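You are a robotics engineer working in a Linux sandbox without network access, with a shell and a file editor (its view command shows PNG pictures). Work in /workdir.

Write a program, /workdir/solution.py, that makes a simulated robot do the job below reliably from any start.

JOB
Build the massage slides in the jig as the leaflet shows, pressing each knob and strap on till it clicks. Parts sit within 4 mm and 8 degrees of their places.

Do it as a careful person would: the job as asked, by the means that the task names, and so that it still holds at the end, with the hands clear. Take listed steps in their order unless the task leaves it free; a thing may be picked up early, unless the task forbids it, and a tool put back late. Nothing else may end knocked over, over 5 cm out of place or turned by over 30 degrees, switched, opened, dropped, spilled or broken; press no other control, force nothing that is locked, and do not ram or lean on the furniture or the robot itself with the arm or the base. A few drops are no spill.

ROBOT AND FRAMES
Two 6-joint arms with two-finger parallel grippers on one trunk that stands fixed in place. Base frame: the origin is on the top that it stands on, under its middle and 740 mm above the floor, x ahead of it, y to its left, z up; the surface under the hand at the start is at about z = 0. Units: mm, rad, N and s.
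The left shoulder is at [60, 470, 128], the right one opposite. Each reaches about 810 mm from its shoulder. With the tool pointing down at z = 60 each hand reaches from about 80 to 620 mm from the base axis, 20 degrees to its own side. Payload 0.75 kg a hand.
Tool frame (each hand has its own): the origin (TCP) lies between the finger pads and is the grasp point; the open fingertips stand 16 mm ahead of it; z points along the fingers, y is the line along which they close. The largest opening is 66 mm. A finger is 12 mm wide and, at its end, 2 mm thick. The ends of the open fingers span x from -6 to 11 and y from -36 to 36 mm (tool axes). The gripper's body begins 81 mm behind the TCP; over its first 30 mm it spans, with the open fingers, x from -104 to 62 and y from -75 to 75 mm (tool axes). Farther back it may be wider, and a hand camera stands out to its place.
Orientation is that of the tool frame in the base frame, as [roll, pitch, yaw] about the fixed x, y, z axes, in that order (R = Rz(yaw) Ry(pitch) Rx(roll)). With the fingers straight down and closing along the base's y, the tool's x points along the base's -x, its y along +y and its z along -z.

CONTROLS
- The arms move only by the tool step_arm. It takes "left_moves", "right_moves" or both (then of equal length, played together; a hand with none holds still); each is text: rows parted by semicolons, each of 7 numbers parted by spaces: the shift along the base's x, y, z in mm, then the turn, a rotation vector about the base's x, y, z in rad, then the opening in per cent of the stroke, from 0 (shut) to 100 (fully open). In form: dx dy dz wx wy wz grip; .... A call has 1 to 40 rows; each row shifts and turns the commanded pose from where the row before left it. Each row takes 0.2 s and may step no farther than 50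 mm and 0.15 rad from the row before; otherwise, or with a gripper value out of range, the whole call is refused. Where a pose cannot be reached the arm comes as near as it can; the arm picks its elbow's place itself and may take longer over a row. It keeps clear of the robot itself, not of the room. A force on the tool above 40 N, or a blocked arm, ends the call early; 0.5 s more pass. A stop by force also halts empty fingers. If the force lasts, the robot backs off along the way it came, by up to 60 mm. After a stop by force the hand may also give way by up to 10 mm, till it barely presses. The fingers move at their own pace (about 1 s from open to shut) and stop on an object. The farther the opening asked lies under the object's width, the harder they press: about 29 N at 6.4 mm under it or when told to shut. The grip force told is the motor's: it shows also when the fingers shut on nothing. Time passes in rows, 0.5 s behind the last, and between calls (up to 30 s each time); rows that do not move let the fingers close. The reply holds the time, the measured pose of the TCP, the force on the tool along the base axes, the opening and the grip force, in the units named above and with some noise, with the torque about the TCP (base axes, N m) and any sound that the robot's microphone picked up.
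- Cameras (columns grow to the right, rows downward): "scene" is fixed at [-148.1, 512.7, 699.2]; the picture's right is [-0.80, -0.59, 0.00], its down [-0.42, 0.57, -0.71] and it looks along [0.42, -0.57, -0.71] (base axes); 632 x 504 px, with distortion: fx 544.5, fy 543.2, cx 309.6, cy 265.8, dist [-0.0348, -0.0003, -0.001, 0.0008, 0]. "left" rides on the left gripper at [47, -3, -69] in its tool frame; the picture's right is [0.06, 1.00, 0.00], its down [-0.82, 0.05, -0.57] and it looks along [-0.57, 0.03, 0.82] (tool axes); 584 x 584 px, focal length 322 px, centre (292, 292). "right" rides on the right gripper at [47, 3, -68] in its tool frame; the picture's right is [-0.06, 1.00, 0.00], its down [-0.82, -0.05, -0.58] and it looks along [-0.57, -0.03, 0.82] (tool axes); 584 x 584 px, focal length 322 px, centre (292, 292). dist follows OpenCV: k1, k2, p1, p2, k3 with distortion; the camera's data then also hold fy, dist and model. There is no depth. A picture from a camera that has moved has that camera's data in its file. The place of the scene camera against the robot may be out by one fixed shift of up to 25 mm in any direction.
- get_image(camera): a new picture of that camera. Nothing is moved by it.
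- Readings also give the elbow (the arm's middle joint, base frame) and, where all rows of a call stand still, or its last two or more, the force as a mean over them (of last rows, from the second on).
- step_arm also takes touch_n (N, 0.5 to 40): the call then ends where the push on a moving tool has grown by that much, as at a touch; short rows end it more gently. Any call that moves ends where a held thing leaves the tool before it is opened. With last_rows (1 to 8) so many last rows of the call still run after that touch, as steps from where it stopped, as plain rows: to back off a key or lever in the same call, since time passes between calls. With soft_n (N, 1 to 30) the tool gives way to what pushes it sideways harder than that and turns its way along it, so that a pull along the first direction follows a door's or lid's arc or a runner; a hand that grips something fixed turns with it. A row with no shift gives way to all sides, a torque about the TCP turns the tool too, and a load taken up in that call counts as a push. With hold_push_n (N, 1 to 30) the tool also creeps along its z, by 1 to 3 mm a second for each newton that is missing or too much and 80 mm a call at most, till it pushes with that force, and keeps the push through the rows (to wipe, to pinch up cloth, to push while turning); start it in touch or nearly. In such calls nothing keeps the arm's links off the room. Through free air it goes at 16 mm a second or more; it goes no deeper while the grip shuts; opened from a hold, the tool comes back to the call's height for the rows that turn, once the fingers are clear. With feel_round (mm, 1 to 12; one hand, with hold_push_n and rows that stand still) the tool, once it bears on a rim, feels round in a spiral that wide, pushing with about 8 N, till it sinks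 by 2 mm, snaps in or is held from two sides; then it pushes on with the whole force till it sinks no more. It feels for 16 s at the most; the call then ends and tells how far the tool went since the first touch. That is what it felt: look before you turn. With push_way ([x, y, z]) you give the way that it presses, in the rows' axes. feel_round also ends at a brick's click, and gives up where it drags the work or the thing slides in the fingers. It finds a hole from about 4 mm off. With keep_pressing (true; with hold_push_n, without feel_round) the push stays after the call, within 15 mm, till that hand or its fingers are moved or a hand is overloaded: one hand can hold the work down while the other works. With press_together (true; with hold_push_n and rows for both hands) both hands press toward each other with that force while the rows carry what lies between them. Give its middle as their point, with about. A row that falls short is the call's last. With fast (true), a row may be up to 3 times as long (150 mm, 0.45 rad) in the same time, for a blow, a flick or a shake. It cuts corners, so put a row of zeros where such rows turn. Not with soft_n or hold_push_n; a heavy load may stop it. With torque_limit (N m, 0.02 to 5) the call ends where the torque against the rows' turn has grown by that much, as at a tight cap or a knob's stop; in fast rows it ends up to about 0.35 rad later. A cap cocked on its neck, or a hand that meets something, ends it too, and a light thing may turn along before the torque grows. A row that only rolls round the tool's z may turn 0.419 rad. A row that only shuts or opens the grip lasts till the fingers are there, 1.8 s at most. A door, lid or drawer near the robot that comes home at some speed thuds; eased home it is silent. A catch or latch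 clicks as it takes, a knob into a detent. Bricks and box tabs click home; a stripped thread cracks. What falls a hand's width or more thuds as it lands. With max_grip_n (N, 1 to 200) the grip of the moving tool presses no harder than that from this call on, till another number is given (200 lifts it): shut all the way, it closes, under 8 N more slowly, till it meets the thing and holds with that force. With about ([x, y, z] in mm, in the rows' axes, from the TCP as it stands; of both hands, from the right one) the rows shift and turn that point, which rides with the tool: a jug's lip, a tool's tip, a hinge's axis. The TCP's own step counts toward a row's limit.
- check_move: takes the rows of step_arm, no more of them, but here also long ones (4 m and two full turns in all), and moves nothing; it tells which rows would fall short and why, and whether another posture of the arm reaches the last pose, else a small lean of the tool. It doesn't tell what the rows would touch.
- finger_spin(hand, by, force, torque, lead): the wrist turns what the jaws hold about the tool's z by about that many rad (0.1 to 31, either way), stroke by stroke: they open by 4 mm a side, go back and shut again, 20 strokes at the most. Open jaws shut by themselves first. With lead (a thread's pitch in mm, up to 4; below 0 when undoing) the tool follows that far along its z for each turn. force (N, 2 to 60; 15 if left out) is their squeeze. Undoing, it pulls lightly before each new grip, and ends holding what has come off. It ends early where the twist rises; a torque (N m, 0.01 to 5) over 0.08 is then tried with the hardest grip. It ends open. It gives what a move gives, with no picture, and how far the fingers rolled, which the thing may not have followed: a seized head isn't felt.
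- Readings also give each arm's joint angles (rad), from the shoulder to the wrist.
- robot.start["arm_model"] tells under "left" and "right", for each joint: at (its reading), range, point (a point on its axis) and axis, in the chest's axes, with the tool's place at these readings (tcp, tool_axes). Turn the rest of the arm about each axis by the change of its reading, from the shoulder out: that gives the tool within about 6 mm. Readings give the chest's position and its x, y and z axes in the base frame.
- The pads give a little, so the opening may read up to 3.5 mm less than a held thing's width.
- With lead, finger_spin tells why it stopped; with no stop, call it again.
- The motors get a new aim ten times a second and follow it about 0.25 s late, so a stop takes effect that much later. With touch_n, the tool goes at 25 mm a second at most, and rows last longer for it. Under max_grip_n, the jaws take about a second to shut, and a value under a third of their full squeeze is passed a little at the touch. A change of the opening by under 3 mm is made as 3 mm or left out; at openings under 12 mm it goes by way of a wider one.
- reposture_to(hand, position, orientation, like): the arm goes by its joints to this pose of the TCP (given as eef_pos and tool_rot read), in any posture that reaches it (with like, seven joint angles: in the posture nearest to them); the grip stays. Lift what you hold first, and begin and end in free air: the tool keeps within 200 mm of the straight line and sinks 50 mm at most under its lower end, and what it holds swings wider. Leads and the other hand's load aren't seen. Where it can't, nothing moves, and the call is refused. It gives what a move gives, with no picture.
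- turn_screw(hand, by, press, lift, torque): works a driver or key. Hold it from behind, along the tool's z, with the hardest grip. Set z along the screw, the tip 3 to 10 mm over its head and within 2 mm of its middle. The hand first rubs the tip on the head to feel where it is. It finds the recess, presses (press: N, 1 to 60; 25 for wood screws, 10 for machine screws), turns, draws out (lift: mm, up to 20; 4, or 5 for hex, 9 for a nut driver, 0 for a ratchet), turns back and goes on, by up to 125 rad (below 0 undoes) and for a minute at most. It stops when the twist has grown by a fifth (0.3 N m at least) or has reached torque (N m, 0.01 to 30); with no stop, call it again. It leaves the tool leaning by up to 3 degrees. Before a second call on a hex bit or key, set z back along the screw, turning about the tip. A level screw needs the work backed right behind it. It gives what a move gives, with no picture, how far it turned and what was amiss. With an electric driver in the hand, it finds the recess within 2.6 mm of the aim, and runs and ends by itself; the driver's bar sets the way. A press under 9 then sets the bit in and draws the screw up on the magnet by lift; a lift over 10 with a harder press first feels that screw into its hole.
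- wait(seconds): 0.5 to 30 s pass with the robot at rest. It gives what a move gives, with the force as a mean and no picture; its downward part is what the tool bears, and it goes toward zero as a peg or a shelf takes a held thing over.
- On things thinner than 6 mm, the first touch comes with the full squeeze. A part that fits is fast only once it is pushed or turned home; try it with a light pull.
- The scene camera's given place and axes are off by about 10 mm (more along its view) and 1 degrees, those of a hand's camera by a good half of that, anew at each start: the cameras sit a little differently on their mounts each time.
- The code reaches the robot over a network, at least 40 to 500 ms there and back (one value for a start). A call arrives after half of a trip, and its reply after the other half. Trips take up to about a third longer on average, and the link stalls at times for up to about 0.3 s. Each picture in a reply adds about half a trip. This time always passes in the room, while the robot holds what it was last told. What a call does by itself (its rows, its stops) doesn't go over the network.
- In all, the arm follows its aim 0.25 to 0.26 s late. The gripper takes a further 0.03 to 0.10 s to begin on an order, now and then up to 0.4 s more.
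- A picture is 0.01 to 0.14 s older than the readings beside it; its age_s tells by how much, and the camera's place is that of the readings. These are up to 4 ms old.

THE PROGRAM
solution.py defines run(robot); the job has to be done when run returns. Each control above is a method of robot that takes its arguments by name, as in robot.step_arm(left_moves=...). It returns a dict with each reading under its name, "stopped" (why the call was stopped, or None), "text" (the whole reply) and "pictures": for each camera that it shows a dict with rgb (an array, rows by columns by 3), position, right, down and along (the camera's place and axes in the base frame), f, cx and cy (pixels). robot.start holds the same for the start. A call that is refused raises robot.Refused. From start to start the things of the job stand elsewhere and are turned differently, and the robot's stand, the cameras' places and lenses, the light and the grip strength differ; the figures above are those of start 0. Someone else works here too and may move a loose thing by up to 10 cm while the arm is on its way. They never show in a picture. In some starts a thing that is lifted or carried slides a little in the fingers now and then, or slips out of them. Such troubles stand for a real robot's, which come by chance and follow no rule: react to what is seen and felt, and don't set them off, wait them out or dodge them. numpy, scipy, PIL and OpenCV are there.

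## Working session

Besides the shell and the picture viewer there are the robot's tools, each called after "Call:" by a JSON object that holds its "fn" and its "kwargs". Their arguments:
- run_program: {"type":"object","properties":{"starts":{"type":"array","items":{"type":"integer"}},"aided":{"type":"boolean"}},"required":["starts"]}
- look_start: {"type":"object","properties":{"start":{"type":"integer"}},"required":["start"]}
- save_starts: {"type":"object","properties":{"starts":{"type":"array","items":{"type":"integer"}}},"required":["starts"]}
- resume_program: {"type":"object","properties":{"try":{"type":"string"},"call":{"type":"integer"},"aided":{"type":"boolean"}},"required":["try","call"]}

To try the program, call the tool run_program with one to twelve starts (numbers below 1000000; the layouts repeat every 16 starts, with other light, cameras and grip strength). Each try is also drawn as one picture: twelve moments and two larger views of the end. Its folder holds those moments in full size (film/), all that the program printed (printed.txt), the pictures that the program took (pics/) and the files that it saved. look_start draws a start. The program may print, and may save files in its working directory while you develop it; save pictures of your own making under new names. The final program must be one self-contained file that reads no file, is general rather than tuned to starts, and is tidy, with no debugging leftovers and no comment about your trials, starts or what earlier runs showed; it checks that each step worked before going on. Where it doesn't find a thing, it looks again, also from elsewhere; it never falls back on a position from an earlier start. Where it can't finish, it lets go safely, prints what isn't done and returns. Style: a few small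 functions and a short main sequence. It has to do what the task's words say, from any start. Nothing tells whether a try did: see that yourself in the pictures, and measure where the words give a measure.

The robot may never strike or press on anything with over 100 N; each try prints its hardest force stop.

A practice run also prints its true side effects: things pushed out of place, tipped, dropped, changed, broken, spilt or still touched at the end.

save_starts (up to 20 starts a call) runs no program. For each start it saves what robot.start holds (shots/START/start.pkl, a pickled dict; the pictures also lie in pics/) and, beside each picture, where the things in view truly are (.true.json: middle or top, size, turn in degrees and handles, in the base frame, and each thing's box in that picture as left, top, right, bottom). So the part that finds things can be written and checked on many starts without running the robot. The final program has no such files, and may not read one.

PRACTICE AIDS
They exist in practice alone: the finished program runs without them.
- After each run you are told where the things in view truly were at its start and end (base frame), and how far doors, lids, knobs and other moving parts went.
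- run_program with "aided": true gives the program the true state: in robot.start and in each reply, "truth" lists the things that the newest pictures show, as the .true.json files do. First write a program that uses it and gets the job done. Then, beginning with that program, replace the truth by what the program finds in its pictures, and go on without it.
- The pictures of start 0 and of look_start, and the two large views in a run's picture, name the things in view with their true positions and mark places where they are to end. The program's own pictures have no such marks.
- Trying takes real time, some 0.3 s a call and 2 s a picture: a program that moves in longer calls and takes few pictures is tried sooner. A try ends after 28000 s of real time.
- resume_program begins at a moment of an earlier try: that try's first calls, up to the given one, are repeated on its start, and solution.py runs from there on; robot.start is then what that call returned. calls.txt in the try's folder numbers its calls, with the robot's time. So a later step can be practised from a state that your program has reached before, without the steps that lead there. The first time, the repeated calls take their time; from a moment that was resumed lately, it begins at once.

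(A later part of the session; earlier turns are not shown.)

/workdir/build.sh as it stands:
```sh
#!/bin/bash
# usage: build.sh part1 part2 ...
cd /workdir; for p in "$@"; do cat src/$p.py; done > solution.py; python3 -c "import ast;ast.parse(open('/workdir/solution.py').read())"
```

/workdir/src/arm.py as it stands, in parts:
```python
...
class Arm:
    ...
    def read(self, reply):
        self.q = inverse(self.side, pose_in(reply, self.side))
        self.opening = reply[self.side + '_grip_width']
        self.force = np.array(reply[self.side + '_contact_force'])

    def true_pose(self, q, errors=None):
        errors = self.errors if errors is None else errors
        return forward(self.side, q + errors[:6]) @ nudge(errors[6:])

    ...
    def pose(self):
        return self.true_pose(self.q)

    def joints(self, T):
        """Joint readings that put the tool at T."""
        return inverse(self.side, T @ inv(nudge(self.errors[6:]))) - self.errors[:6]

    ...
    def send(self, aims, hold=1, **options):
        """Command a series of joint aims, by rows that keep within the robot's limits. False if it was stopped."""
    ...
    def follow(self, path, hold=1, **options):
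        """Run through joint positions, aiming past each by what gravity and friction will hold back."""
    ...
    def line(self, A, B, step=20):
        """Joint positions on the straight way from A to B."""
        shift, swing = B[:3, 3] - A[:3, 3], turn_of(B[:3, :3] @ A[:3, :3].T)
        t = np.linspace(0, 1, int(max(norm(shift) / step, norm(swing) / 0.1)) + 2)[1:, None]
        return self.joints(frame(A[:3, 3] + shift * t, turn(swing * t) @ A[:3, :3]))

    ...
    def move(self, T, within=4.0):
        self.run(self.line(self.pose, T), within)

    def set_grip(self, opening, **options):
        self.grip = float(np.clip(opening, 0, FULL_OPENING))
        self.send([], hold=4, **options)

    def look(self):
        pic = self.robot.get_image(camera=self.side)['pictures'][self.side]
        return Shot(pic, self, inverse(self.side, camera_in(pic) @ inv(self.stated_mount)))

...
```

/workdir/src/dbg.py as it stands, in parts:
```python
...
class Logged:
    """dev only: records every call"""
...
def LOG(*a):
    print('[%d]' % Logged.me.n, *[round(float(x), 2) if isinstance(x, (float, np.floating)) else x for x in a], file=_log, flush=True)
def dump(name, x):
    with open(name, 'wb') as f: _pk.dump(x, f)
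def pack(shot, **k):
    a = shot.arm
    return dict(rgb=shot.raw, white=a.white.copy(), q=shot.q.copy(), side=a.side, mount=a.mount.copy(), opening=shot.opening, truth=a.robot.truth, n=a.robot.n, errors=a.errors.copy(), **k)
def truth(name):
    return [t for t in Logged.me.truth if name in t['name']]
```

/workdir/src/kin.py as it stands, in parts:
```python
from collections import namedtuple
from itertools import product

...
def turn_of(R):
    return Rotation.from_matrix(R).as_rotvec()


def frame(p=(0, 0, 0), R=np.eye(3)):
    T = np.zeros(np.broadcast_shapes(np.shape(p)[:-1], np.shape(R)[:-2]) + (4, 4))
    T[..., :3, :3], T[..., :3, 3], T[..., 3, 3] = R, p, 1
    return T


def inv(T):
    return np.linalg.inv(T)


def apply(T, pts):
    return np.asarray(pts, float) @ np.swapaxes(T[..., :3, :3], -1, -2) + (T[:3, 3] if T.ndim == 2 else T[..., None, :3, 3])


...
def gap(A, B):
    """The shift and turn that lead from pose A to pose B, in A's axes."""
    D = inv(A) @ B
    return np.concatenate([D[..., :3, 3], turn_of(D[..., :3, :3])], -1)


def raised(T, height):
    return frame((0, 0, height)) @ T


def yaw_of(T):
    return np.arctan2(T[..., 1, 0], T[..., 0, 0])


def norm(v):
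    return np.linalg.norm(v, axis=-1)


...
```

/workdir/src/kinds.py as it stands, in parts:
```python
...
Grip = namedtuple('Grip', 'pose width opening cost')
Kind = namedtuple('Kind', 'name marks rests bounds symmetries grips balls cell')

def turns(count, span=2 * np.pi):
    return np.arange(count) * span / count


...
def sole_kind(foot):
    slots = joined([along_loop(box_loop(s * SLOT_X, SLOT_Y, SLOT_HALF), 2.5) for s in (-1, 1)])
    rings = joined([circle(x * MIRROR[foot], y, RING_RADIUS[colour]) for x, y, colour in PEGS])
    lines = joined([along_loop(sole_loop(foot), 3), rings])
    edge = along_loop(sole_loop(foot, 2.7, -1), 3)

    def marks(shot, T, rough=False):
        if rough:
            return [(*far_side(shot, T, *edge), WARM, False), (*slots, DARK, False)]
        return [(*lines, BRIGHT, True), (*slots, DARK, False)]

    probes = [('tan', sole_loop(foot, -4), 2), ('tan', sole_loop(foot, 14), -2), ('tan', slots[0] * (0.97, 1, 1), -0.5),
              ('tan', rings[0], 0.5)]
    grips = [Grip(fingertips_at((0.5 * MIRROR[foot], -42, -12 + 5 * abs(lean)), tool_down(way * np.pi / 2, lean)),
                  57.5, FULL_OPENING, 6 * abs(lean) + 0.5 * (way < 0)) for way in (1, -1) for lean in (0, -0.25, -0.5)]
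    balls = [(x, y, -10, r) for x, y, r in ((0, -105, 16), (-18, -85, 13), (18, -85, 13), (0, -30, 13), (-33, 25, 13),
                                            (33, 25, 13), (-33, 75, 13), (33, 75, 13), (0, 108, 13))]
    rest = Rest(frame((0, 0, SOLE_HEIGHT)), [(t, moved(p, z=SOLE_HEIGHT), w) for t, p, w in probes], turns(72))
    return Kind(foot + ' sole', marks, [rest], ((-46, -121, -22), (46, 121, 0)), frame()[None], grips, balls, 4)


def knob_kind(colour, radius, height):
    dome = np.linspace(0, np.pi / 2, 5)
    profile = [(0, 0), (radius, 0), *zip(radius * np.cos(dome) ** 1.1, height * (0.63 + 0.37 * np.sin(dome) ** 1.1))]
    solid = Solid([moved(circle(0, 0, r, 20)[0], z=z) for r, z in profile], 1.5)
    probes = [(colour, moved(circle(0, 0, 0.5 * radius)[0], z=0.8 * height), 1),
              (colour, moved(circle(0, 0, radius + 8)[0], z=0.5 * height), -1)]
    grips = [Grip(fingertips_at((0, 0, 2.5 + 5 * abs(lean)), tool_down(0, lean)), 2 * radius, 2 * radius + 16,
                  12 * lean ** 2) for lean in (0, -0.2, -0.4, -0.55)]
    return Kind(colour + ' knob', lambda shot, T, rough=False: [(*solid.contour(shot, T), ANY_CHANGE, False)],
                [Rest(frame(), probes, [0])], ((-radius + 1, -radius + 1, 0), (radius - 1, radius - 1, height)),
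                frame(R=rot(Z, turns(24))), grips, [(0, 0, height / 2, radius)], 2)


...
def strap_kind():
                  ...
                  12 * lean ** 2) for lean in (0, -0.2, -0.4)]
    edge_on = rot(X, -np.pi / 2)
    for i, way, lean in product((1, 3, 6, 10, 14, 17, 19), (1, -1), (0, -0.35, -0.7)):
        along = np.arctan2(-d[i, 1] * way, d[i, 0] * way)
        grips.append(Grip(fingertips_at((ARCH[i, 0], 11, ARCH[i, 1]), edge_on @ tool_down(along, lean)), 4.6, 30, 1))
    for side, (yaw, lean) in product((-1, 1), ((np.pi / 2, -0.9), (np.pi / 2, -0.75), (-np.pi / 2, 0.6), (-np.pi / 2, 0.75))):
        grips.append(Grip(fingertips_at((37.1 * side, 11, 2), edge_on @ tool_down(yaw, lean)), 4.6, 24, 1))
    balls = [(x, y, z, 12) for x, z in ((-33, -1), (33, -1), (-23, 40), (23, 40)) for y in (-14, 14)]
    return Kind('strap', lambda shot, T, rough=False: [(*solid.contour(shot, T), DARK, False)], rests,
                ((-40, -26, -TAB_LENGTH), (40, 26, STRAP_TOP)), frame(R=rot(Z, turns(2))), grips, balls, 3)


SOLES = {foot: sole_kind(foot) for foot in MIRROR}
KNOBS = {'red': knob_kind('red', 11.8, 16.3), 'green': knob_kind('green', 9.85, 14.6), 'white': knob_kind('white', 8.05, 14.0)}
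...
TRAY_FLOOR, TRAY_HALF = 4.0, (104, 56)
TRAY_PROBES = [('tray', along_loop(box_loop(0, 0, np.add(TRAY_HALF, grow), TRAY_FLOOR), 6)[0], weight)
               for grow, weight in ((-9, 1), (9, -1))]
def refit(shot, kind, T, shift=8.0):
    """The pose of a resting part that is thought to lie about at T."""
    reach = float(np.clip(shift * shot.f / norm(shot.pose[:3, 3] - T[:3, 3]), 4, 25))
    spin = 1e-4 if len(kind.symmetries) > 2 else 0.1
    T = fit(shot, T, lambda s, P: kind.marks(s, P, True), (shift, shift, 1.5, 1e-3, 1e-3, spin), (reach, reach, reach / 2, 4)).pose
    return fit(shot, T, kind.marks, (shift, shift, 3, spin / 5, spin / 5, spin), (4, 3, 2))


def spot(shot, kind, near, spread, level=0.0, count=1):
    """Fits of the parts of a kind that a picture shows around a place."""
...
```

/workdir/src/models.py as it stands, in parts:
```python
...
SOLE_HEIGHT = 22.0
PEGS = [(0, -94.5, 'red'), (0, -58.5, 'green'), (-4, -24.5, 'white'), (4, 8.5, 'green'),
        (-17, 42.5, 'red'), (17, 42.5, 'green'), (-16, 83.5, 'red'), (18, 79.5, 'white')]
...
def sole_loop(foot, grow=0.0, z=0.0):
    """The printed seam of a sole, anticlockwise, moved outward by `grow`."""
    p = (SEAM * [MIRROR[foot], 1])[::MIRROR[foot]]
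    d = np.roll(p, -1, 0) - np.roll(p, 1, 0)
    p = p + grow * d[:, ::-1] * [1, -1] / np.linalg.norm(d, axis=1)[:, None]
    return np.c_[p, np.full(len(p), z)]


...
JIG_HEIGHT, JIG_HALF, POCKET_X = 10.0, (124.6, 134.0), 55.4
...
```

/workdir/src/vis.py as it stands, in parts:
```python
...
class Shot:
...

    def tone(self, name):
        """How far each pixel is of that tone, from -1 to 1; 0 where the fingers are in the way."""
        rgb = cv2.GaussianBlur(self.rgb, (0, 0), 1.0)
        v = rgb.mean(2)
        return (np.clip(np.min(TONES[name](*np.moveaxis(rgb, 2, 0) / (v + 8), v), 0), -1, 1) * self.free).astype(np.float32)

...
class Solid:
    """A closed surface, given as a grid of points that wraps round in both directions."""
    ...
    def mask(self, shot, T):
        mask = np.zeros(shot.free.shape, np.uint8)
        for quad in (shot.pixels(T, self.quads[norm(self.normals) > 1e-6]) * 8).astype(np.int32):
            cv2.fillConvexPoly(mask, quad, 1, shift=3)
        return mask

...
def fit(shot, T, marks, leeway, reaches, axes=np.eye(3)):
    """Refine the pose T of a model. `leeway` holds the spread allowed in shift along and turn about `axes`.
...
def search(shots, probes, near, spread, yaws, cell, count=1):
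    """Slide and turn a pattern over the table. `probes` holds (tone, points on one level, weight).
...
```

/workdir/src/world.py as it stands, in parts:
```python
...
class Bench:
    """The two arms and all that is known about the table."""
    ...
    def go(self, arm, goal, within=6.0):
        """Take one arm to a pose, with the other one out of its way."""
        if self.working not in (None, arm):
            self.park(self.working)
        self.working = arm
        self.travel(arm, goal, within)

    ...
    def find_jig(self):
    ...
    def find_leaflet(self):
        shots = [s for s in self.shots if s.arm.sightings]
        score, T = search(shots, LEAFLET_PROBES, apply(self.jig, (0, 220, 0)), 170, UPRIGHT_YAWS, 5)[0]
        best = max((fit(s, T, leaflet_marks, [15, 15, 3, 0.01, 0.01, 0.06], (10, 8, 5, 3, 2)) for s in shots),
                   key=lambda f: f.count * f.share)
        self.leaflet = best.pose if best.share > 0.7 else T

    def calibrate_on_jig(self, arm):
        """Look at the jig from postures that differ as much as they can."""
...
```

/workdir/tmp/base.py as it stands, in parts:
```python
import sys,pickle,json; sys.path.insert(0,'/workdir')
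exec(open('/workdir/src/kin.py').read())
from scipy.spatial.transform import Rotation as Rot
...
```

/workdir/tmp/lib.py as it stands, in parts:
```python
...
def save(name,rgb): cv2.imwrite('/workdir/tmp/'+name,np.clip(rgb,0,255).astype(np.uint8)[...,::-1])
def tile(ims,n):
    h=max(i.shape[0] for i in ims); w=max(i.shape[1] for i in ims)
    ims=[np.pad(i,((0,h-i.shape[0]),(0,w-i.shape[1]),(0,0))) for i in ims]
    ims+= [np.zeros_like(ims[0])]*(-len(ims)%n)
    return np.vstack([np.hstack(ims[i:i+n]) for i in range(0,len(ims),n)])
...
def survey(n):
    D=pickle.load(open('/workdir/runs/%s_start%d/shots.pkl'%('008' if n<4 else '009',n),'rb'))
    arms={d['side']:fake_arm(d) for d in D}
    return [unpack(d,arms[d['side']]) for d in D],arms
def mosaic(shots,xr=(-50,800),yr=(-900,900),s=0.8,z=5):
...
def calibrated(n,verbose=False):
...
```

```bash
cd /workdir; cat src/calib.py src/plan.py src/world.py src/dbg.py src/exp3.py; cat tmp/lib.py
```

```text
# ---------------------------------------------------------------- what the readings are out by

ERROR_SPREAD = np.array([0.03] * 6 + [1.0] * 3 + [0.008] * 3)
Sighting = namedtuple('Sighting', 'q seen weight level')


def note(found, level=None):
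    """Keep a good fit for the calibration: of the jig, or of a flat thing whose height `level` is known."""
    if found.share > 0.7 and found.count > 170:
        blur = 4 * inv(found.weight) + np.diag([0.5] * 3 + [0.003] * 3) ** 2
        found.shot.arm.sightings.append(Sighting(found.shot.q, inv(found.shot.pose) @ found.pose, blur, level))


def calibrate(arms, jig):
    """Set the arms' errors so that all sightings agree. Gives the jig's pose."""
    sets = []
    for arm in arms:
        if arm.sightings:
            q, seen, blur, level = map(np.array, zip(*arm.sightings))
            loose = level != None                               # noqa: E711
            blur[loose] += np.diag([1e6, 1e6, 0, 0, 0, 1e3])
            sets.append((arm, q, arm.mount @ seen, np.linalg.cholesky(inv(blur)), loose, np.where(loose, level, 0)))

    def jig_at(x):
        return frame((x[0], x[1], JIG_HEIGHT), rot(Z, x[2]))

    def misfit(x):
        out = []
        for (arm, q, seen, weight, loose, level), errors in zip(sets, x[3:].reshape(-1, 12)):
            T = arm.true_pose(q, errors) @ seen
            flat = frame(np.c_[T[:, :2, 3], level.astype(float)], rot(Z, yaw_of(T)))
            out += [np.einsum('ni,nij->nj', gap(T, np.where(loose[:, None, None], flat, jig_at(x))), weight).ravel(),
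                    errors / ERROR_SPREAD]
        return np.concatenate(out)

    start = np.r_[jig[:2, 3], yaw_of(jig), np.ravel([s[0].errors for s in sets])]
    x = optimize.least_squares(misfit, start, loss='soft_l1', f_scale=2.0, x_scale='jac', max_nfev=25).x
    for (arm, *_), errors in zip(sets, x[3:].reshape(-1, 12)):
        arm.errors = errors
    calibrate.last = misfit(x)
    return jig_at(x)


# ---------------------------------------------------------------- keeping clear of things

def box(T, low, high):
    return inv(T @ frame(np.add(low, high) / 2)), np.subtract(high, low) / 2


FIXTURES = [box(frame(), (-900, -1500, -100), (1500, 1500, 0)), box(frame(), (-45, -45, 0), (45, 45, 900))] + [
    box(frame(SHOULDER[side] * (1, 1, 0), rot(Z, a)), (-r, -r / 2.4, 0), (r, r / 2.4, height))
    for side in SHOULDER for a in np.radians([0, 45, 90, 135]) for r, height in ((105, 30), (70, 150))]


def hand_balls(opening):
    """The hand as balls: x, y, z in the tool frame, and radius."""
    y = opening / 2
    half = [(3, y + 2, 13, 3), (3, y + 6, 0, 8), (0, y + 12, -20, 14), (0, y + 20, -50, 22), (0, 55, -100, 25),
            (40, 30, -100, 22), (-84, 12, -105, 25)]
    return np.array(half + [(x, -y, z, r) for x, y, z, r in half] +
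                    [(50, 0, -80, 14), (-45, 0, -100, 25), (-60, 0, -145, 40), (0, 0, -150, 45), (0, 0, -205, 48)])


def distance(pts, boxes):
    """Signed distance from points to the nearest box."""
    nearest = np.inf
    for B, half in boxes:
        d = abs(apply(B, pts)) - half
        nearest = np.minimum(nearest, norm(np.maximum(d, 0)) + np.minimum(d.max(-1), 0))
    return nearest


def clearance(T, balls, boxes):
    return (distance(apply(T, balls[:, :3]), boxes) - balls[:, 3]).min(-1)


def route(arm, goal, balls, boxes):
    """The shortest way of the joints to a pose that keeps well clear, rising and drawing in as far as needed."""
    def drawn_back(T):
        inward = (SHOULDER[arm.side] - T[:3, 3]) * (1, 1, 0)
        reach = norm(inward)
        return [frame(inward / reach * min(d, max(0, reach - 260)) + (0, 0, min(up, max(0, 330 - T[2, 3])))) @ T
                for d, up in ((0, 0), (0, 40), (20, 90), (80, 30), (90, 140), (180, 230))]

    def cost(path):
        T = arm.true_pose(path)
        steps = norm(np.diff(T[:, :3, 3], axis=0, prepend=here[None, :3, 3])) + 5
        tight = np.maximum(0, 22 - clearance(T, balls, boxes)) / 5
        return (steps * (1 + tight ** 2 + 3000 * np.maximum(0, -arm.slack(T)))).sum()

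    here = arm.pose
    return min((np.vstack([arm.line(here, a), arm.arc(a, b), arm.line(b, goal)])
                for a, b in product(drawn_back(here), drawn_back(goal))), key=cost)


def viewpoints(arm, point, distances, boxes):
    """The poses that the arm can take from which its camera sees a point well, and how far each leans."""
    yaw, lean, away = np.array(list(product(np.radians(np.arange(-180, 180, 15)), np.radians(np.arange(-50, 21, 10)),
                                            distances))).T
    T = frame(point, tool_down(yaw, lean)) @ frame(-arm.mount[:3, 3] - away[:, None] * (-0.27, 0, 0.96))
    good = (arm.slack(T) > 0.06) & (clearance(T, hand_balls(FULL_OPENING), boxes) > 35)
    return T[good], abs(lean[good])


# ---------------------------------------------------------------- the bench

SURVEY = [(170, 690, 0), (300, 660, 0), (260, 420, 0), (400, 480, -0.2), (400, 200, -0.2), (300, 170, 0), (170, 200, 0)]
UPRIGHT_YAWS = np.radians(np.arange(-130, -49, 4))


class Bench:
    """The two arms and all that is known about the table."""

    def __init__(self, robot):
        self.arms = {side: Arm(robot, side) for side in SHOULDER}
        self.jig = self.leaflet = self.working = None
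        self.things, self.shots = [], []

    def obstacles(self, but=None):
        boxes = list(FIXTURES)
        if self.leaflet is not None:
            boxes += [box(self.leaflet @ LEAFLET_FACE, (-215, -150, -220), (215, 310, 0)),
                      box(self.jig, (-125, -135, -10), (125, 135, 7))]
        return boxes + [box(t.pose, *t.bounds) for t in self.things if t is not but and t.pose is not None]

    def park(self, arm):
        self.travel(arm, frame((280, -MIRROR[arm.side] * 620, 320), tool_down(0)), 20)

    def travel(self, arm, goal, within):
        arm.run(route(arm, goal, hand_balls(arm.opening), self.obstacles()), within)

    def go(self, arm, goal, within=6.0):
        """Take one arm to a pose, with the other one out of its way."""
        if self.working not in (None, arm):
            self.park(self.working)
        self.working = arm
        self.travel(arm, goal, within)

    def look_from(self, arm, T):
        self.go(arm, T, 12)
        return arm.look()

    def survey(self):
        self.park(self.arms['right'])
        self.shots = []
        for side, arm in self.arms.items():
            shots = [self.look_from(arm, frame((x, -MIRROR[side] * y, 330), tool_down(0, lean))) for x, y, lean in SURVEY]
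            arm.learn_camera(shots)
            self.shots += shots

    def recalibrate(self):
        self.jig = calibrate(self.arms.values(), self.jig)
        for shot in self.shots:
            shot.develop()

    def sight_jig(self, shot, near, spread):
        score, T = search([shot], JIG_PROBES, near, spread, UPRIGHT_YAWS, 5)[0]
        if score > 0.2:
            return fit(shot, raised(T, JIG_HEIGHT), jig_marks, [15] * 3 + [0.06] * 3, (10, 10, 6, 4, 3, 2))

    def find_jig(self):
        fits = [f for f in (self.sight_jig(shot, (330, 0), 520) for shot in self.shots) if f and f.share > 0.7]
        if not fits:
            raise Trouble('the jig was not found')
        self.jig = max(fits, key=lambda f: f.count).pose
        for found in fits:
            if norm(found.pose[:2, 3] - self.jig[:2, 3]) < 150:
                note(found)
        self.recalibrate()

    def find_leaflet(self):
        shots = [s for s in self.shots if s.arm.sightings]
        score, T = search(shots, LEAFLET_PROBES, apply(self.jig, (0, 220, 0)), 170, UPRIGHT_YAWS, 5)[0]
        best = max((fit(s, T, leaflet_marks, [15, 15, 3, 0.01, 0.01, 0.06], (10, 8, 5, 3, 2)) for s in shots),
                   key=lambda f: f.count * f.share)
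        self.leaflet = best.pose if best.share > 0.7 else T

    def calibrate_on_jig(self, arm):
        """Look at the jig from postures that differ as much as they can."""
        views, lean = viewpoints(arm, self.jig[:3, 3], (240, 320, 420), self.obstacles())
        q = arm.joints(views)
        easy = (abs(q[:, 5]) < 2.0) & (abs(q[:, 3]) < 0.7) & (views[:, 2, 3] < 330)
        views, q, lean = views[easy], q[easy], lean[easy]
        taken = [s.q for s in arm.sightings] or [arm.q]
        picks = []
        for _ in range(min(6, len(views))):
            picks.append((norm((q[:, None] - taken) * (2, 2, 2, 1.5, 1, 0.6)).min(1) - lean).argmax())
            taken.append(q[picks[-1]])
        for i in sorted(picks, key=lambda i: q[i, 5]):
            self.shots.append(self.look_from(arm, views[i]))
            found = self.sight_jig(self.shots[-1], self.jig[:2, 3], 100)
            LOG('  cal', arm.side, q[i], found and (found.share, found.count))
            if found:
                note(found)
        self.recalibrate()
        LOG('calibrated', arm.side, self.jig[:2, 3], np.degrees(arm.errors[:6]), arm.errors[6:9], np.degrees(arm.errors[9:]), abs(calibrate.last).max(), calibrate.last.std())


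import pickle as _pk, time as _tm
np.set_printoptions(suppress=True, linewidth=220, precision=2)
class Logged:
    """dev only: records every call"""
    me = None
    def __init__(self, robot):
        self._r = robot; self.start = robot.start; self.Refused = robot.Refused; self.n = 0; self.truth = robot.start.get('truth'); Logged.me = self; self.calls = []; self.pics = []; self.last = robot.start
    def __getattr__(self, name):
        def call(**k):
            r = getattr(self._r, name)(**k); self.n += 1
            if r.get('truth'): self.truth = r['truth']
            if name != 'get_image': self.last = r
            self.calls.append((self.n, name, k, {a: b for a, b in r.items() if a not in ('pictures', 'truth')}))
            lines = [l for l in r['text'].split('\n') if l and 'joints allow' not in l and not l.startswith(('left_', 'right_', 'chest', 'clock'))]
            if name != 'get_image' and (r.get('stopped') or lines): LOG('   said:', r['stopped'], lines)
            return r
        return call
_log = open('log.txt', 'w')
def LOG(*a):
    print('[%d]' % Logged.me.n, *[round(float(x), 2) if isinstance(x, (float, np.floating)) else x for x in a], file=_log, flush=True)
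def dump(name, x):
    with open(name, 'wb') as f: _pk.dump(x, f)
def pack(shot, **k):
    a = shot.arm
    return dict(rgb=shot.raw, white=a.white.copy(), q=shot.q.copy(), side=a.side, mount=a.mount.copy(), opening=shot.opening, truth=a.robot.truth, n=a.robot.n, errors=a.errors.copy(), **k)
def truth(name):
    return [t for t in Logged.me.truth if name in t['name']]


def run(robot):
    robot = Logged(robot); rad = np.radians
    b = Bench(robot)
    b.survey(); b.find_jig(); b.find_leaflet()
    for side in ('right', 'left'): b.calibrate_on_jig(b.arms[side])
    out = [pack(s, tag='survey', jig=b.jig) for s in b.shots]
    L = b.arms['left']; tr = robot.start['truth']
    strap = [t for t in tr if 'strap' in t['name']][0]; knobs = [t for t in tr if 'knob' in t['name']][:8]
    for tag, point, ds, n in (('strap', strap['centre'], (170,), 10), ('knob', np.mean([k['centre'] for k in knobs], 0), (130, 220), 10)):
        views, lean = viewpoints(L, point, ds, b.obstacles() + [box(frame(point), (-40, -40, -20), (40, 40, 20 if tag == 'strap' else 0))])
        eye = (views @ L.mount)[:, :3, 3]; q = L.joints(views); taken = [eye[lean.argmin()]]; picks = [lean.argmin()]
        for _ in range(n):
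            picks.append((norm(eye[:, None] - taken).min(1) - 500 * (abs(q[:, 5]) > 2.4) - 500 * (abs(q[:, 3]) > 1)).argmax()); taken.append(eye[picks[-1]])
        for i in sorted(picks, key=lambda i: q[i, 5]):
            out.append(pack(b.look_from(L, views[i]), tag=tag))
    b.park(L)
    dump('shots.pkl', out)
import sys,pickle,json,glob,time
for _p in ('kin','vis','models','arm','kinds','calib','plan'): exec(open('/workdir/src/%s.py'%_p).read())
np.set_printoptions(suppress=True,linewidth=200,precision=2)
def loadpic(path):
    p=json.load(open(path.replace('.png','.json'))); p['rgb']=cv2.imread(path)[...,::-1].copy(); return p
def save(name,rgb): cv2.imwrite('/workdir/tmp/'+name,np.clip(rgb,0,255).astype(np.uint8)[...,::-1])
def tile(ims,n):
    h=max(i.shape[0] for i in ims); w=max(i.shape[1] for i in ims)
    ims=[np.pad(i,((0,h-i.shape[0]),(0,w-i.shape[1]),(0,0))) for i in ims]
    ims+= [np.zeros_like(ims[0])]*(-len(ims)%n)
    return np.vstack([np.hstack(ims[i:i+n]) for i in range(0,len(ims),n)])
def fake_arm(d):
    a=Arm.__new__(Arm); a.side=d['side']; a.errors=d['errors'].copy(); a.mount=d['mount']; a.white=d['white']; a.opening=d['opening']; a.sag=np.zeros(6); a.sightings=[]; return a
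def unpack(d,arm=None):
    a=arm or fake_arm(d); a.opening=d['opening']
    s=Shot(dict(rgb=d['rgb'],f=322.1,cx=292.,cy=292.),a,d['q']); s.truth=d['truth']; s.n=d['n']; s.side=d['side']; s.d=d
    return s
def survey(n):
    D=pickle.load(open('/workdir/runs/%s_start%d/shots.pkl'%('008' if n<4 else '009',n),'rb'))
    arms={d['side']:fake_arm(d) for d in D}
    return [unpack(d,arms[d['side']]) for d in D],arms
def mosaic(shots,xr=(-50,800),yr=(-900,900),s=0.8,z=5):
    xs=np.arange(xr[1],xr[0],-1/s); ys=np.arange(yr[1],yr[0],-1/s)
    Y,X=np.meshgrid(ys,xs); P=np.stack([X,Y,0*X+z],-1)
    out=np.zeros(X.shape+(3,)); best=np.full(X.shape,1e9)
    for sh in shots:
        uv=sh.pixels(np.eye(4),P); ok=sh.at(sh.free,uv,cv2.BORDER_CONSTANT)>0
        d=np.linalg.norm(P-sh.pose[:3,3],axis=-1); ok&=(d<best)&(apply(inv(sh.pose),P)[...,2]>10)
        out[ok]=sh.at(sh.rgb,uv)[ok]; best[ok]=d[ok]
    return out.clip(0,255)
def draw(shot,T,marks,im=None,c=(0,255,0),k=1):
    im=cv2.resize(shot.rgb.clip(0,255).astype(np.uint8),None,fx=k,fy=k,interpolation=cv2.INTER_CUBIC) if im is None else im
    for m in marks(shot,T):
        if len(m[0]):
            for u in (shot.pixels(T,m[0])+.5)*k-.5: cv2.circle(im,tuple((u*4).round().astype(int).tolist()),2,c,-1,cv2.LINE_AA,2)
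    return im
def crop(im,uv,r):
    u,v=int(uv[0]),int(uv[1]); im=np.pad(im,((r,r),(r,r),(0,0))); u=min(max(u,0),im.shape[1]-2*r); v=min(max(v,0),im.shape[0]-2*r); return im[v:v+2*r,u:u+2*r]
def calibrated(n,verbose=False):
    S,arms=survey(n); best=(0,None); F=[]
    for i,s in enumerate(S):
        sc,T=search([s],JIG_PROBES,(330,0),520,np.radians(np.arange(-120,-59,5)),5)[0]
        if sc>.2:
            f=fit(s,raised(T,10),jig_marks,[15,15,15,.06,.06,.06],(10,10,6,4,3,2)); F.append(f); best=max(best,(sc,i,f.pose))
    for f in F:
        if norm(f.pose[:2,3]-best[2][:2,3])<150: note(f)
    jig=calibrate(arms.values(),best[2])
    for s in S: s.develop()
    return S,arms,jig
def load(run,name='shots.pkl'):
    D=pickle.load(open(glob.glob('/workdir/runs/%s*/'%run)[0]+name,'rb')); return [unpack(d) for d in D]
```

```bash
cd /workdir; ls runs; ls runs/011_start9 | head; ls runs/011_start9/film
```

```text
002_start1
003_start0
004_start0
006_start9
007_start5
008_start0
008_start1
008_start2
008_start3
009_start10
009_start11
009_start12
009_start13
009_start14
009_start15
009_start4
009_start5
009_start6
009_start7
009_start8
009_start9
010_start5
010_start9
011_start9
calls.txt
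film
film.png
log.txt
pics
printed.txt
shots.pkl
solution.py
00_0s.png
01_34s.png
02_56s.png
03_81s.png
04_103s.png
05_139s.png
06_167s.png
07_208s.png
08_262s.png
09_310s.png
10_367s.png
11_430s.png
```

View /workdir/start0/pics/000_scene.png

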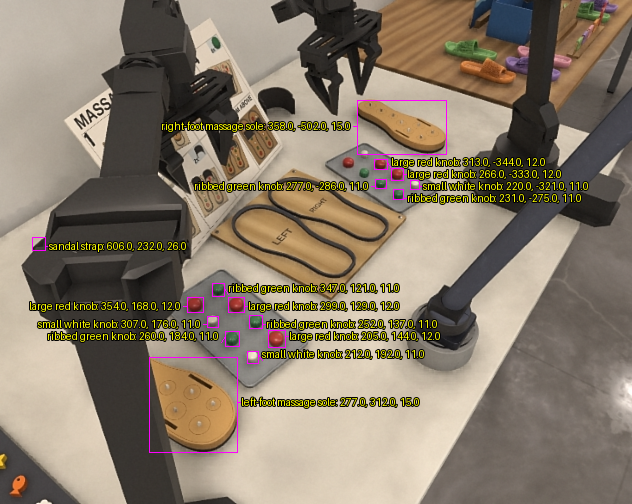

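```bash
cd /workdir/tmp; cat > t_tray.py <<'EOF'
from lib import *
ims=[]
for n in map(int,sys.argv[1:]):
    S,arms,jig=calibrated(n)
    t0=time.time()
    print('==',n,jig[:2,3])
    for side in ('left','right'):
        sh=[s for s in S if s.side==side]
        for s in sh:
            r=search([s],TRAY_PROBES,jig[:2,3],360,turns(36,np.pi),5,2)
            for sc,T in r:
                if sc>0.3: print(side,round(sc,2),T[:2,3].round(),np.degrees(yaw_of(T)).round())
    print(time.time()-t0)
    ims.append(mosaic(S,(-50,750),(jig[1,3]-750,jig[1,3]+650),0.6))
save('m.png',tile(ims,2))
EOF
python3 t_tray.py 0 5 9 13
```

```text
== 0 [ 314.86 -105.36]
left 0.31 [320. 105.] 75.0
left 0.86 [280. 150.] 170.0
left 0.92 [280. 150.] 170.0
left 0.9 [275. 150.] 170.0
left 0.3 [415. 135.] 175.0
right 0.42 [ 255. -310.] 170.0
right 0.53 [ 300. -320.] 170.0
right 0.35 [ 295. -320.] 165.0
right 0.8 [ 290. -320.] 165.0
right 0.34 [285. 140.] 175.0
right 0.84 [ 290. -320.] 165.0
right 0.77 [ 285. -315.] 165.0
0.43594908714294434
== 5 [ 325.67 -296.96]
left 0.4 [ 296. -157.] 100.0
left 0.49 [ 231. -117.] 5.0
right 0.67 [ 336. -497.] 0.0
right 0.82 [ 341. -497.] 0.0
right 0.57 [256. -92.] 5.0
right 0.44 [ 341. -492.] 175.0
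right 0.81 [246. -92.] 5.0
right 0.4 [ 286. -537.] 90.0
right 0.93 [ 331. -497.] 0.0
right 0.42 [256. -97.] 5.0
0.3810567855834961
== 9 [321.27  -0.82]
left 0.55 [236. 199.] 175.0
left 0.4 [ 341. -196.] 175.0
left 0.93 [226. 199.] 175.0
left 0.3 [ 276. -191.] 0.0
left 0.57 [236. 194.] 175.0
right 0.33 [ 341. -191.] 170.0
right 0.83 [ 331. -201.] 175.0
right 0.85 [ 331. -201.] 175.0
right 0.64 [ 326. -201.] 175.0
0.3759307861328125
== 13 [ 320.99 -197.19]
left 0.5 [236.  18.] 10.0
left 0.73 [221.  13.] 10.0
right 0.39 [ 346. -397.] 0.0
right 0.62 [ 356. -402.] 175.0
right 0.3 [ 491. -412.] 175.0
right 0.33 [ 366. -402.] 175.0
right 0.45 [ 406. -447.] 85.0
right 0.56 [ 346. -407.] 170.0
right 0.5 [241.  13.] 15.0
right 0.64 [221.  13.] 15.0
right 0.55 [ 356. -397.] 0.0
right 0.89 [ 356. -402.] 175.0
0.3782050609588623
```

View /workdir/tmp/m.png

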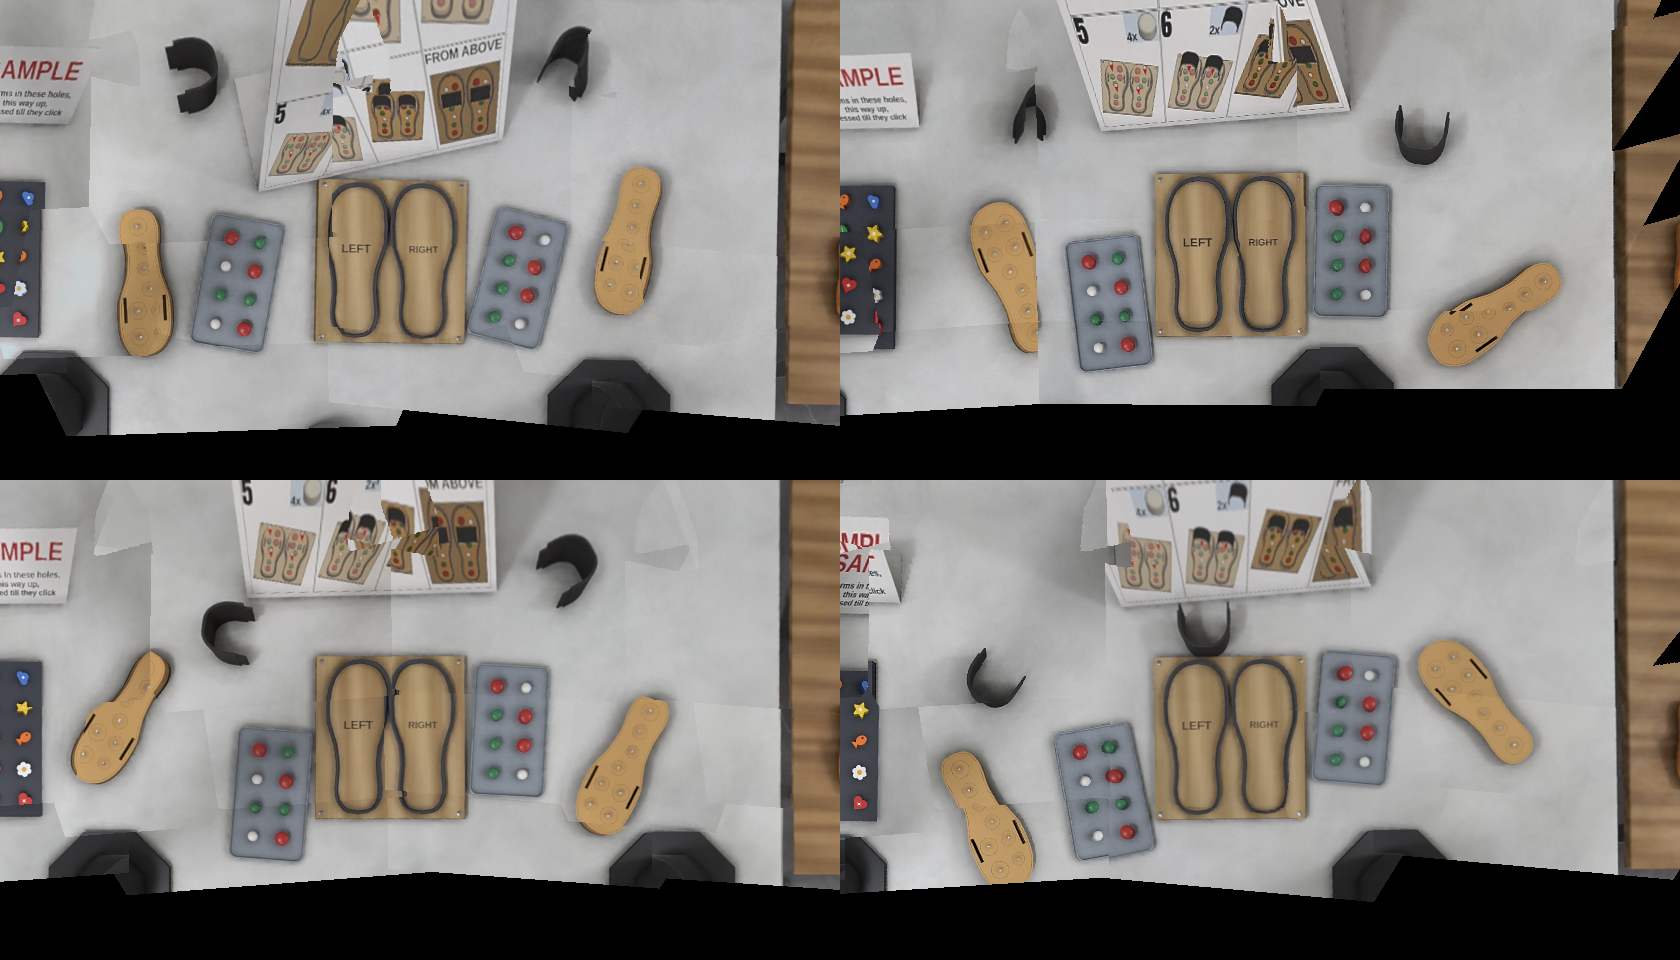

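```bash
cd /workdir/tmp; cat > t_knob.py <<'EOF'
from lib import *
for n in map(int,sys.argv[1:]):
    S,arms,jig=calibrated(n)
    t0=time.time()
    trays=[]
    for sgn in (1,-1):
        near=apply(jig,(sgn*210,-30,0))
        sc,i,T=max((sc,i,T) for i,s in enumerate(S) for sc,T in search([s],TRAY_PROBES,near,150,turns(36,np.pi),5,1))
        s=S[i]; out=[]
        for c,k in KNOBS.items():
            F=[f for f in spot(s,k,T[:2,3],110,TRAY_FLOOR,6) if (abs(apply(inv(T),f.pose[:3,3])[:2])<TRAY_HALF).all()]
            out.append(c+' '+' '.join('%.2f/%d'%(f.share,f.count) for f in F))
        print(n,s.side,i,round(sc,2),T[:2,3].round(),' | '.join(out))
EOF
time python3 t_knob.py 0 1 2 3 4 5 6 7 8 9 10 11 12 13 14 15
```

```text
0 right 12 0.86 [ 286. -320.] red 1.00/78 1.00/78 1.00/78 | green 1.00/75 1.00/74 1.00/73 | white 0.79/44 0.73/41
0 left 6 0.9 [278. 150.] red 1.00/78 0.99/77 0.91/71 | green 1.00/73 1.00/71 0.96/68 | white 0.91/51 0.73/41
1 right 12 0.87 [ 287. -262.] red 1.00/78 1.00/78 1.00/74 | green 1.00/74 1.00/74 1.00/74 | white 1.00/56 0.87/45
1 left 5 0.8 [213. 158.] red 0.97/72 0.77/57 0.73/54 | green 1.00/74 1.00/74 0.99/73 | white 1.00/52 0.77/40
2 right 13 0.73 [ 292. -361.] red 1.00/74 1.00/74 1.00/74 | green 1.00/74 1.00/74 0.82/56 | white 1.00/52 0.82/46
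2 left 5 0.79 [304.  79.] red 1.00/78 0.96/75 1.00/32 | green 1.00/74 1.00/66 1.00/56 | white 0.93/52 0.88/49
3 right 12 0.82 [ 261. -339.] red 1.00/78 1.00/78 1.00/78 | green 1.00/76 1.00/74 | white 0.96/54 0.79/44
3 left 5 0.61 [183. 101.] red 1.00/74 0.81/60 0.80/33 | green 0.97/72 0.95/72 0.88/65 | white 0.92/48
4 right 12 0.84 [ 260. -339.] red 1.00/78 1.00/78 0.99/77 | green 1.00/76 1.00/74 1.00/74 | white 0.82/46
4 left 5 0.65 [245.  96.] red 1.00/78 1.00/74 1.00/8 | green 1.00/74 1.00/74 | white 0.96/50 0.80/45
5 right 13 0.94 [ 332. -497.] red 1.00/78 1.00/78 1.00/74 | green 1.00/74 1.00/74 1.00/74 | white 0.96/50 0.75/42
5 right 12 0.82 [244. -92.] red 1.00/78 1.00/78 1.00/74 | green 1.00/76 1.00/74 1.00/73 | white 0.87/45 0.79/44
6 right 13 0.78 [ 325. -408.] red 1.00/74 1.00/74 0.87/68 | green 1.00/74 1.00/74 1.00/74 | white 1.00/52 0.79/44
6 left 5 0.86 [261.  17.] red 0.94/73 0.91/71 0.95/62 | green 1.00/74 1.00/73 0.92/47 | white 0.79/44 0.77/43
7 right 12 0.86 [ 270. -302.] red 1.00/78 1.00/78 1.00/78 | green 1.00/74 1.00/74 1.00/74 | white 0.88/49 0.79/44
7 left 4 0.86 [342. 148.] red 1.00/78 1.00/74 1.00/74 | green 1.00/75 1.00/74 1.00/74 | white 1.00/52 0.98/51
8 right 12 0.73 [ 299. -309.] red 1.00/78 1.00/78 1.00/78 | green 1.00/75 1.00/74 1.00/73 | white 0.91/51
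8 left 5 0.79 [241.  96.] red 0.92/72 0.78/58 0.76/59 | green 1.00/74 1.00/74 1.00/10 | white 1.00/52 0.80/45
9 right 12 0.86 [ 336. -201.] red 0.78/61 0.77/60 0.76/59 | green 1.00/74 1.00/74 1.00/72 | white 0.89/50 0.79/44
9 left 5 0.93 [227. 199.] red 1.00/78 1.00/74 0.88/65 | green 1.00/75 1.00/74 1.00/74 | white 1.00/52 0.79/44
10 right 12 0.86 [ 255. -305.] red 1.00/78 1.00/78 1.00/78 | green 1.00/75 1.00/74 1.00/74 | white 0.82/46 0.71/40
10 left 5 0.83 [314.  90.] red 1.00/78 1.00/78 1.00/74 | green 1.00/75 1.00/74 1.00/72 | white 0.77/43
11 right 13 0.84 [ 275. -338.] red 1.00/78 1.00/74 1.00/74 | green 1.00/74 1.00/74 0.96/71 | white 1.00/52
11 left 5 0.8 [297. 122.] red 1.00/78 1.00/78 1.00/74 | green 1.00/75 1.00/74 1.00/72 | white 0.85/44 0.77/43
12 right 13 0.88 [ 292. -396.] red 1.00/74 1.00/74 1.00/74 | green 1.00/74 1.00/74 1.00/74 | white 1.00/52 0.80/45
12 right 11 0.83 [349.  24.] red 0.94/73 0.90/70 0.80/59 | green 1.00/73 0.95/69 0.88/66 | white 0.91/51 0.89/50
13 right 13 0.94 [ 354. -403.] red 0.87/68 0.85/63 0.84/62 | green 1.00/77 1.00/74 1.00/74 | white 0.94/49 0.82/46
13 left 5 0.72 [233.  17.] red 1.00/78 1.00/78 1.00/43 | green 1.00/75 1.00/73 1.00/43 | white 0.79/44
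14 right 13 0.9 [ 291. -526.] red 1.00/78 1.00/74 1.00/74 | green 1.00/74 1.00/74 0.97/72 | white 1.00/52 0.77/43
14 right 12 0.66 [307. -76.] red 1.00/74 1.00/47 | green 1.00/74 1.00/73 1.00/55 | white 1.00/56
15 right 12 0.85 [ 279. -215.] red 0.92/72 0.88/65 0.77/60 | green 1.00/75 1.00/74 1.00/74 | white 0.94/49 0.77/43
15 left 5 0.81 [287. 195.] red 1.00/78 1.00/78 1.00/74 | green 1.00/74 1.00/74 1.00/72 | white 0.96/54 1.00/52
real	0m31.738s
user	0m30.757s
sys	0m1.156s
```

```bash
cd /workdir; python3 - <<'EOF'
import re
p='src/vis.py'; s=open(p).read()
s=s.replace('''    def tone(self, name):''','''    def without(self, things):
        """The same picture with what those things hide left out."""
        other = copy(self)
        hidden = sum((t.kind.solid.mask(self, t.pose) for t in things), np.zeros_like(self.free))
        other.free = self.free * (cv2.dilate(hidden, np.ones((7, 7), np.uint8)) == 0)
        return other

    def tone(self, name):''')
open(p,'w').write(s)
p='src/kin.py'; s=open(p).read()
s=s.replace("from itertools import product","from copy import copy\nfrom itertools import product")
open(p,'w').write(s)
p='src/kinds.py'; s=open(p).read()
s=s.replace("'name marks rests","'name solid marks rests")
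s=s.replace("""    return Kind(foot + ' sole', marks, [rest],""","""    solid = Solid([sole_loop(foot, 2.8, z) * (width, 1, 1) for width, z in ((0, 0), (1, 0), (1, -SOLE_HEIGHT), (0, -SOLE_HEIGHT))])
    return Kind(foot + ' sole', solid, marks, [rest],""")
s=s.replace("Kind(colour + ' knob', lambda","Kind(colour + ' knob', solid, lambda").replace("Kind('strap', lambda","Kind('strap', solid, lambda")
open(p,'w').write(s)
EOF
cat > src/exp4.py <<'EOF'


class Thing:
    def __init__(self, kind, pose):
        self.kind, self.pose, self.bounds = kind, pose, kind.bounds

OUT = []
def snap(arm, tag, **k):
    s = arm.look(); OUT.append(pack(s, tag=tag, **k)); return s
def show(T): return np.r_[T[:3, 3], np.degrees(turn_of(T[:3, :3]))]
def state(arm, tag): LOG(tag, 'pose', arm.pose[:3, 3], 'aim-pose', arm.true_pose(arm.aim)[:3, 3] - arm.pose[:3, 3], 'F', arm.force, 'open', arm.opening, 'gf', Logged.me.last[arm.side + '_gripper_force'])
def best_variant(arm, pose, kind, grip):
    T = pose @ kind.symmetries @ grip.pose
    return inv(pose) @ T[abs(arm.joints(T)[:, 5]).argmin()]

def pick(b, arm, thing, grip, back=50):
    local = best_variant(arm, thing.pose, thing.kind, grip)
    arm.set_grip(grip.opening)
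    b.go(arm, thing.pose @ local @ frame((0, 0, -back)))
    s = snap(arm, 'hover')
    F = spot(s, thing.kind, thing.pose[:2, 3], 20 if 'knob' in thing.kind.name else 130, thing.pose[2, 3] - thing.kind.rests[0].pose[2, 3])
    LOG('hover', [(f.share, f.count) for f in F]); f = F[0]
    LOG('  was', show(thing.pose), 'now', show(f.pose), 'truth', [(t['centre'], t['yaw']) for t in truth(thing.kind.name.split()[0]) if norm(np.array(t['centre'][:2]) - f.pose[:2, 3]) < 25])
    thing.pose = f.pose
    local = best_variant(arm, thing.pose, thing.kind, grip)
    arm.move(thing.pose @ local @ frame((0, 0, -25)), 2)
    s = snap(arm, 'near'); f = refit(s, thing.kind, thing.pose, 3); LOG('near', f.share, f.count, show(f.pose)); thing.pose = f.pose
    arm.move(thing.pose @ local, 1.0); state(arm, 'at grasp')
    s = snap(arm, 'at'); f = refit(s, thing.kind, thing.pose, 3); LOG('at', f.share, f.count, show(f.pose))
    held = inv(arm.pose) @ thing.pose
    arm.set_grip(0); state(arm, 'closed')
    arm.send([], hold=3); state(arm, 'closed')
    arm.move(raised(arm.pose, 50), 4); state(arm, 'lifted')
    s = snap(arm, 'lifted', held=held)
    f = fit(s, s.tool @ held, thing.kind.marks, (4, 4, 3, .1, .1, .1) if 'sole' in thing.kind.name else (3, 1, 1, .01, .01, .01), (10, 8, 5, 3, 2), s.tool[:3, :3])
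    LOG('held', f.share, f.count, 'expected', show(held), 'found', show(inv(s.tool) @ f.pose), 'gap', gap(held, inv(s.tool) @ f.pose))
    return inv(s.tool) @ f.pose

def run(robot):
    robot = Logged(robot)
    try:
        b = Bench(robot)
        b.survey(); b.find_jig(); b.find_leaflet()
        R = b.arms['right']; b.calibrate_on_jig(R)
        kind = SOLES['right']
        f = max((f for s in b.shots[7:14] for f in spot(s, kind, apply(b.jig, (400, 0, 0))[:2], 200)), key=lambda f: f.count * f.share)
        sole = Thing(kind, f.pose)
        held = pick(b, R, sole, kind.grips[3])
        seat = frame((POCKET_X, 0, SOLE_HEIGHT))
        R.move(raised(R.pose, 40))
        b.go(R, raised(b.jig @ seat @ inv(held), 30))
        for h in (12, 0):
            s = snap(R, 'over', held=held)
            f = fit(s, s.tool @ held, kind.marks, (4, 4, 3, .1, .1, .1), (10, 8, 5, 3, 2)); LOG('held', f.share, f.count, gap(held, inv(s.tool) @ f.pose)); held = inv(s.tool) @ f.pose; sole.pose = f.pose
            f = fit(s.without([sole]), b.jig, jig_marks, [4] * 3 + [0.015] * 3, (10, 6, 4, 3, 2)); LOG('jig', f.share, f.count, gap(b.jig, f.pose))
            R.move(raised(f.pose @ seat @ inv(held), h), 0.7); state(R, 'lowered')
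        R.follow(R.line(R.pose, raised(R.pose, -4))); state(R, 'pushed')
        snap(R, 'down')
        R.set_grip(66); state(R, 'opened'); R.move(raised(R.pose, 60))
        s = snap(R, 'released'); f = refit(s, kind, b.jig @ seat); LOG('sole', f.share, f.count, gap(b.jig @ seat, f.pose), truth('right'))
        sole.pose = f.pose; b.things.append(sole)
        sc, i, T = max((sc, i, T) for i, s in enumerate(b.shots) for sc, T in search([s], TRAY_PROBES, apply(b.jig, (210, -30, 0)), 150, turns(36, np.pi), 5, 1))
        kind = KNOBS['red']
        knobs = [Thing(kind, f.pose) for f in spot(b.shots[i], kind, T[:2, 3], 110, TRAY_FLOOR, 3)]
        for knob, peg, mode in zip(knobs, [p for p in PEGS if p[2] == 'red'], range(3)):
            knob.pose[2, 3] = TRAY_FLOOR
            held = pick(b, R, knob, kind.grips[0])
            R.move(raised(R.pose, 30))
            seat = frame((peg[0], peg[1], 0))
            local = best_variant(R, sole.pose @ seat, kind, Grip(inv(held), 0, 0, 0)); held = inv(local)
            b.go(R, raised(sole.pose @ seat @ local, 35))
            for h in (14, 10):
                s = snap(R, 'over', held=held)
                f = fit(s, s.tool @ held, kind.marks, (3, 1, 1, .01, .01, .01), (10, 8, 5, 3, 2), s.tool[:3, :3]); LOG('held', f.share, f.count, gap(held, inv(s.tool) @ f.pose)); held = inv(s.tool) @ f.pose; knob.pose = f.pose
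                f = fit(s.without([knob] + b.things[1:]), sole.pose, sole.kind.marks, [3] * 3 + [0.015] * 3, (8, 5, 3, 2)); LOG('sole', f.share, f.count, gap(sole.pose, f.pose))
                goal = f.pose @ seat @ inv(held)
                R.move(raised(goal, h), 0.5); state(R, 'lowered')
            if mode == 0:
                for d in range(8):
                    R.follow(R.line(R.pose, raised(goal, 8 - 2 * d))[-1:], hold=2) if d < 3 else R.send([R.joints(raised(R.true_pose(R.aim), -4))], hold=2)
                    state(R, 'push'); LOG('   off', gap(goal, R.pose)[:3])
                    if 'click' in R.heard: break
            elif mode == 1:
                R.send([], hold=10, hold_push_n=20); state(R, 'push'); LOG('   off', gap(goal, R.pose)[:3])
            else:
                R.send([], hold=5, hold_push_n=20, feel_round=3); state(R, 'push'); LOG('   off', gap(goal, R.pose)[:3])
            R.send([], hold=3); state(R, 'after')
            snap(R, 'down')
            R.set_grip(R.opening + 8); state(R, 'opened'); R.move(raised(R.pose, 40))
            s = snap(R, 'released'); knob.pose = sole.pose @ seat; b.things.append(knob); LOG([t for t in truth('red')])
    finally:
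        dump('shots.pkl', OUT)
EOF
./build.sh kin vis models arm kinds calib plan world dbg exp4
```

```text
(no output)
```

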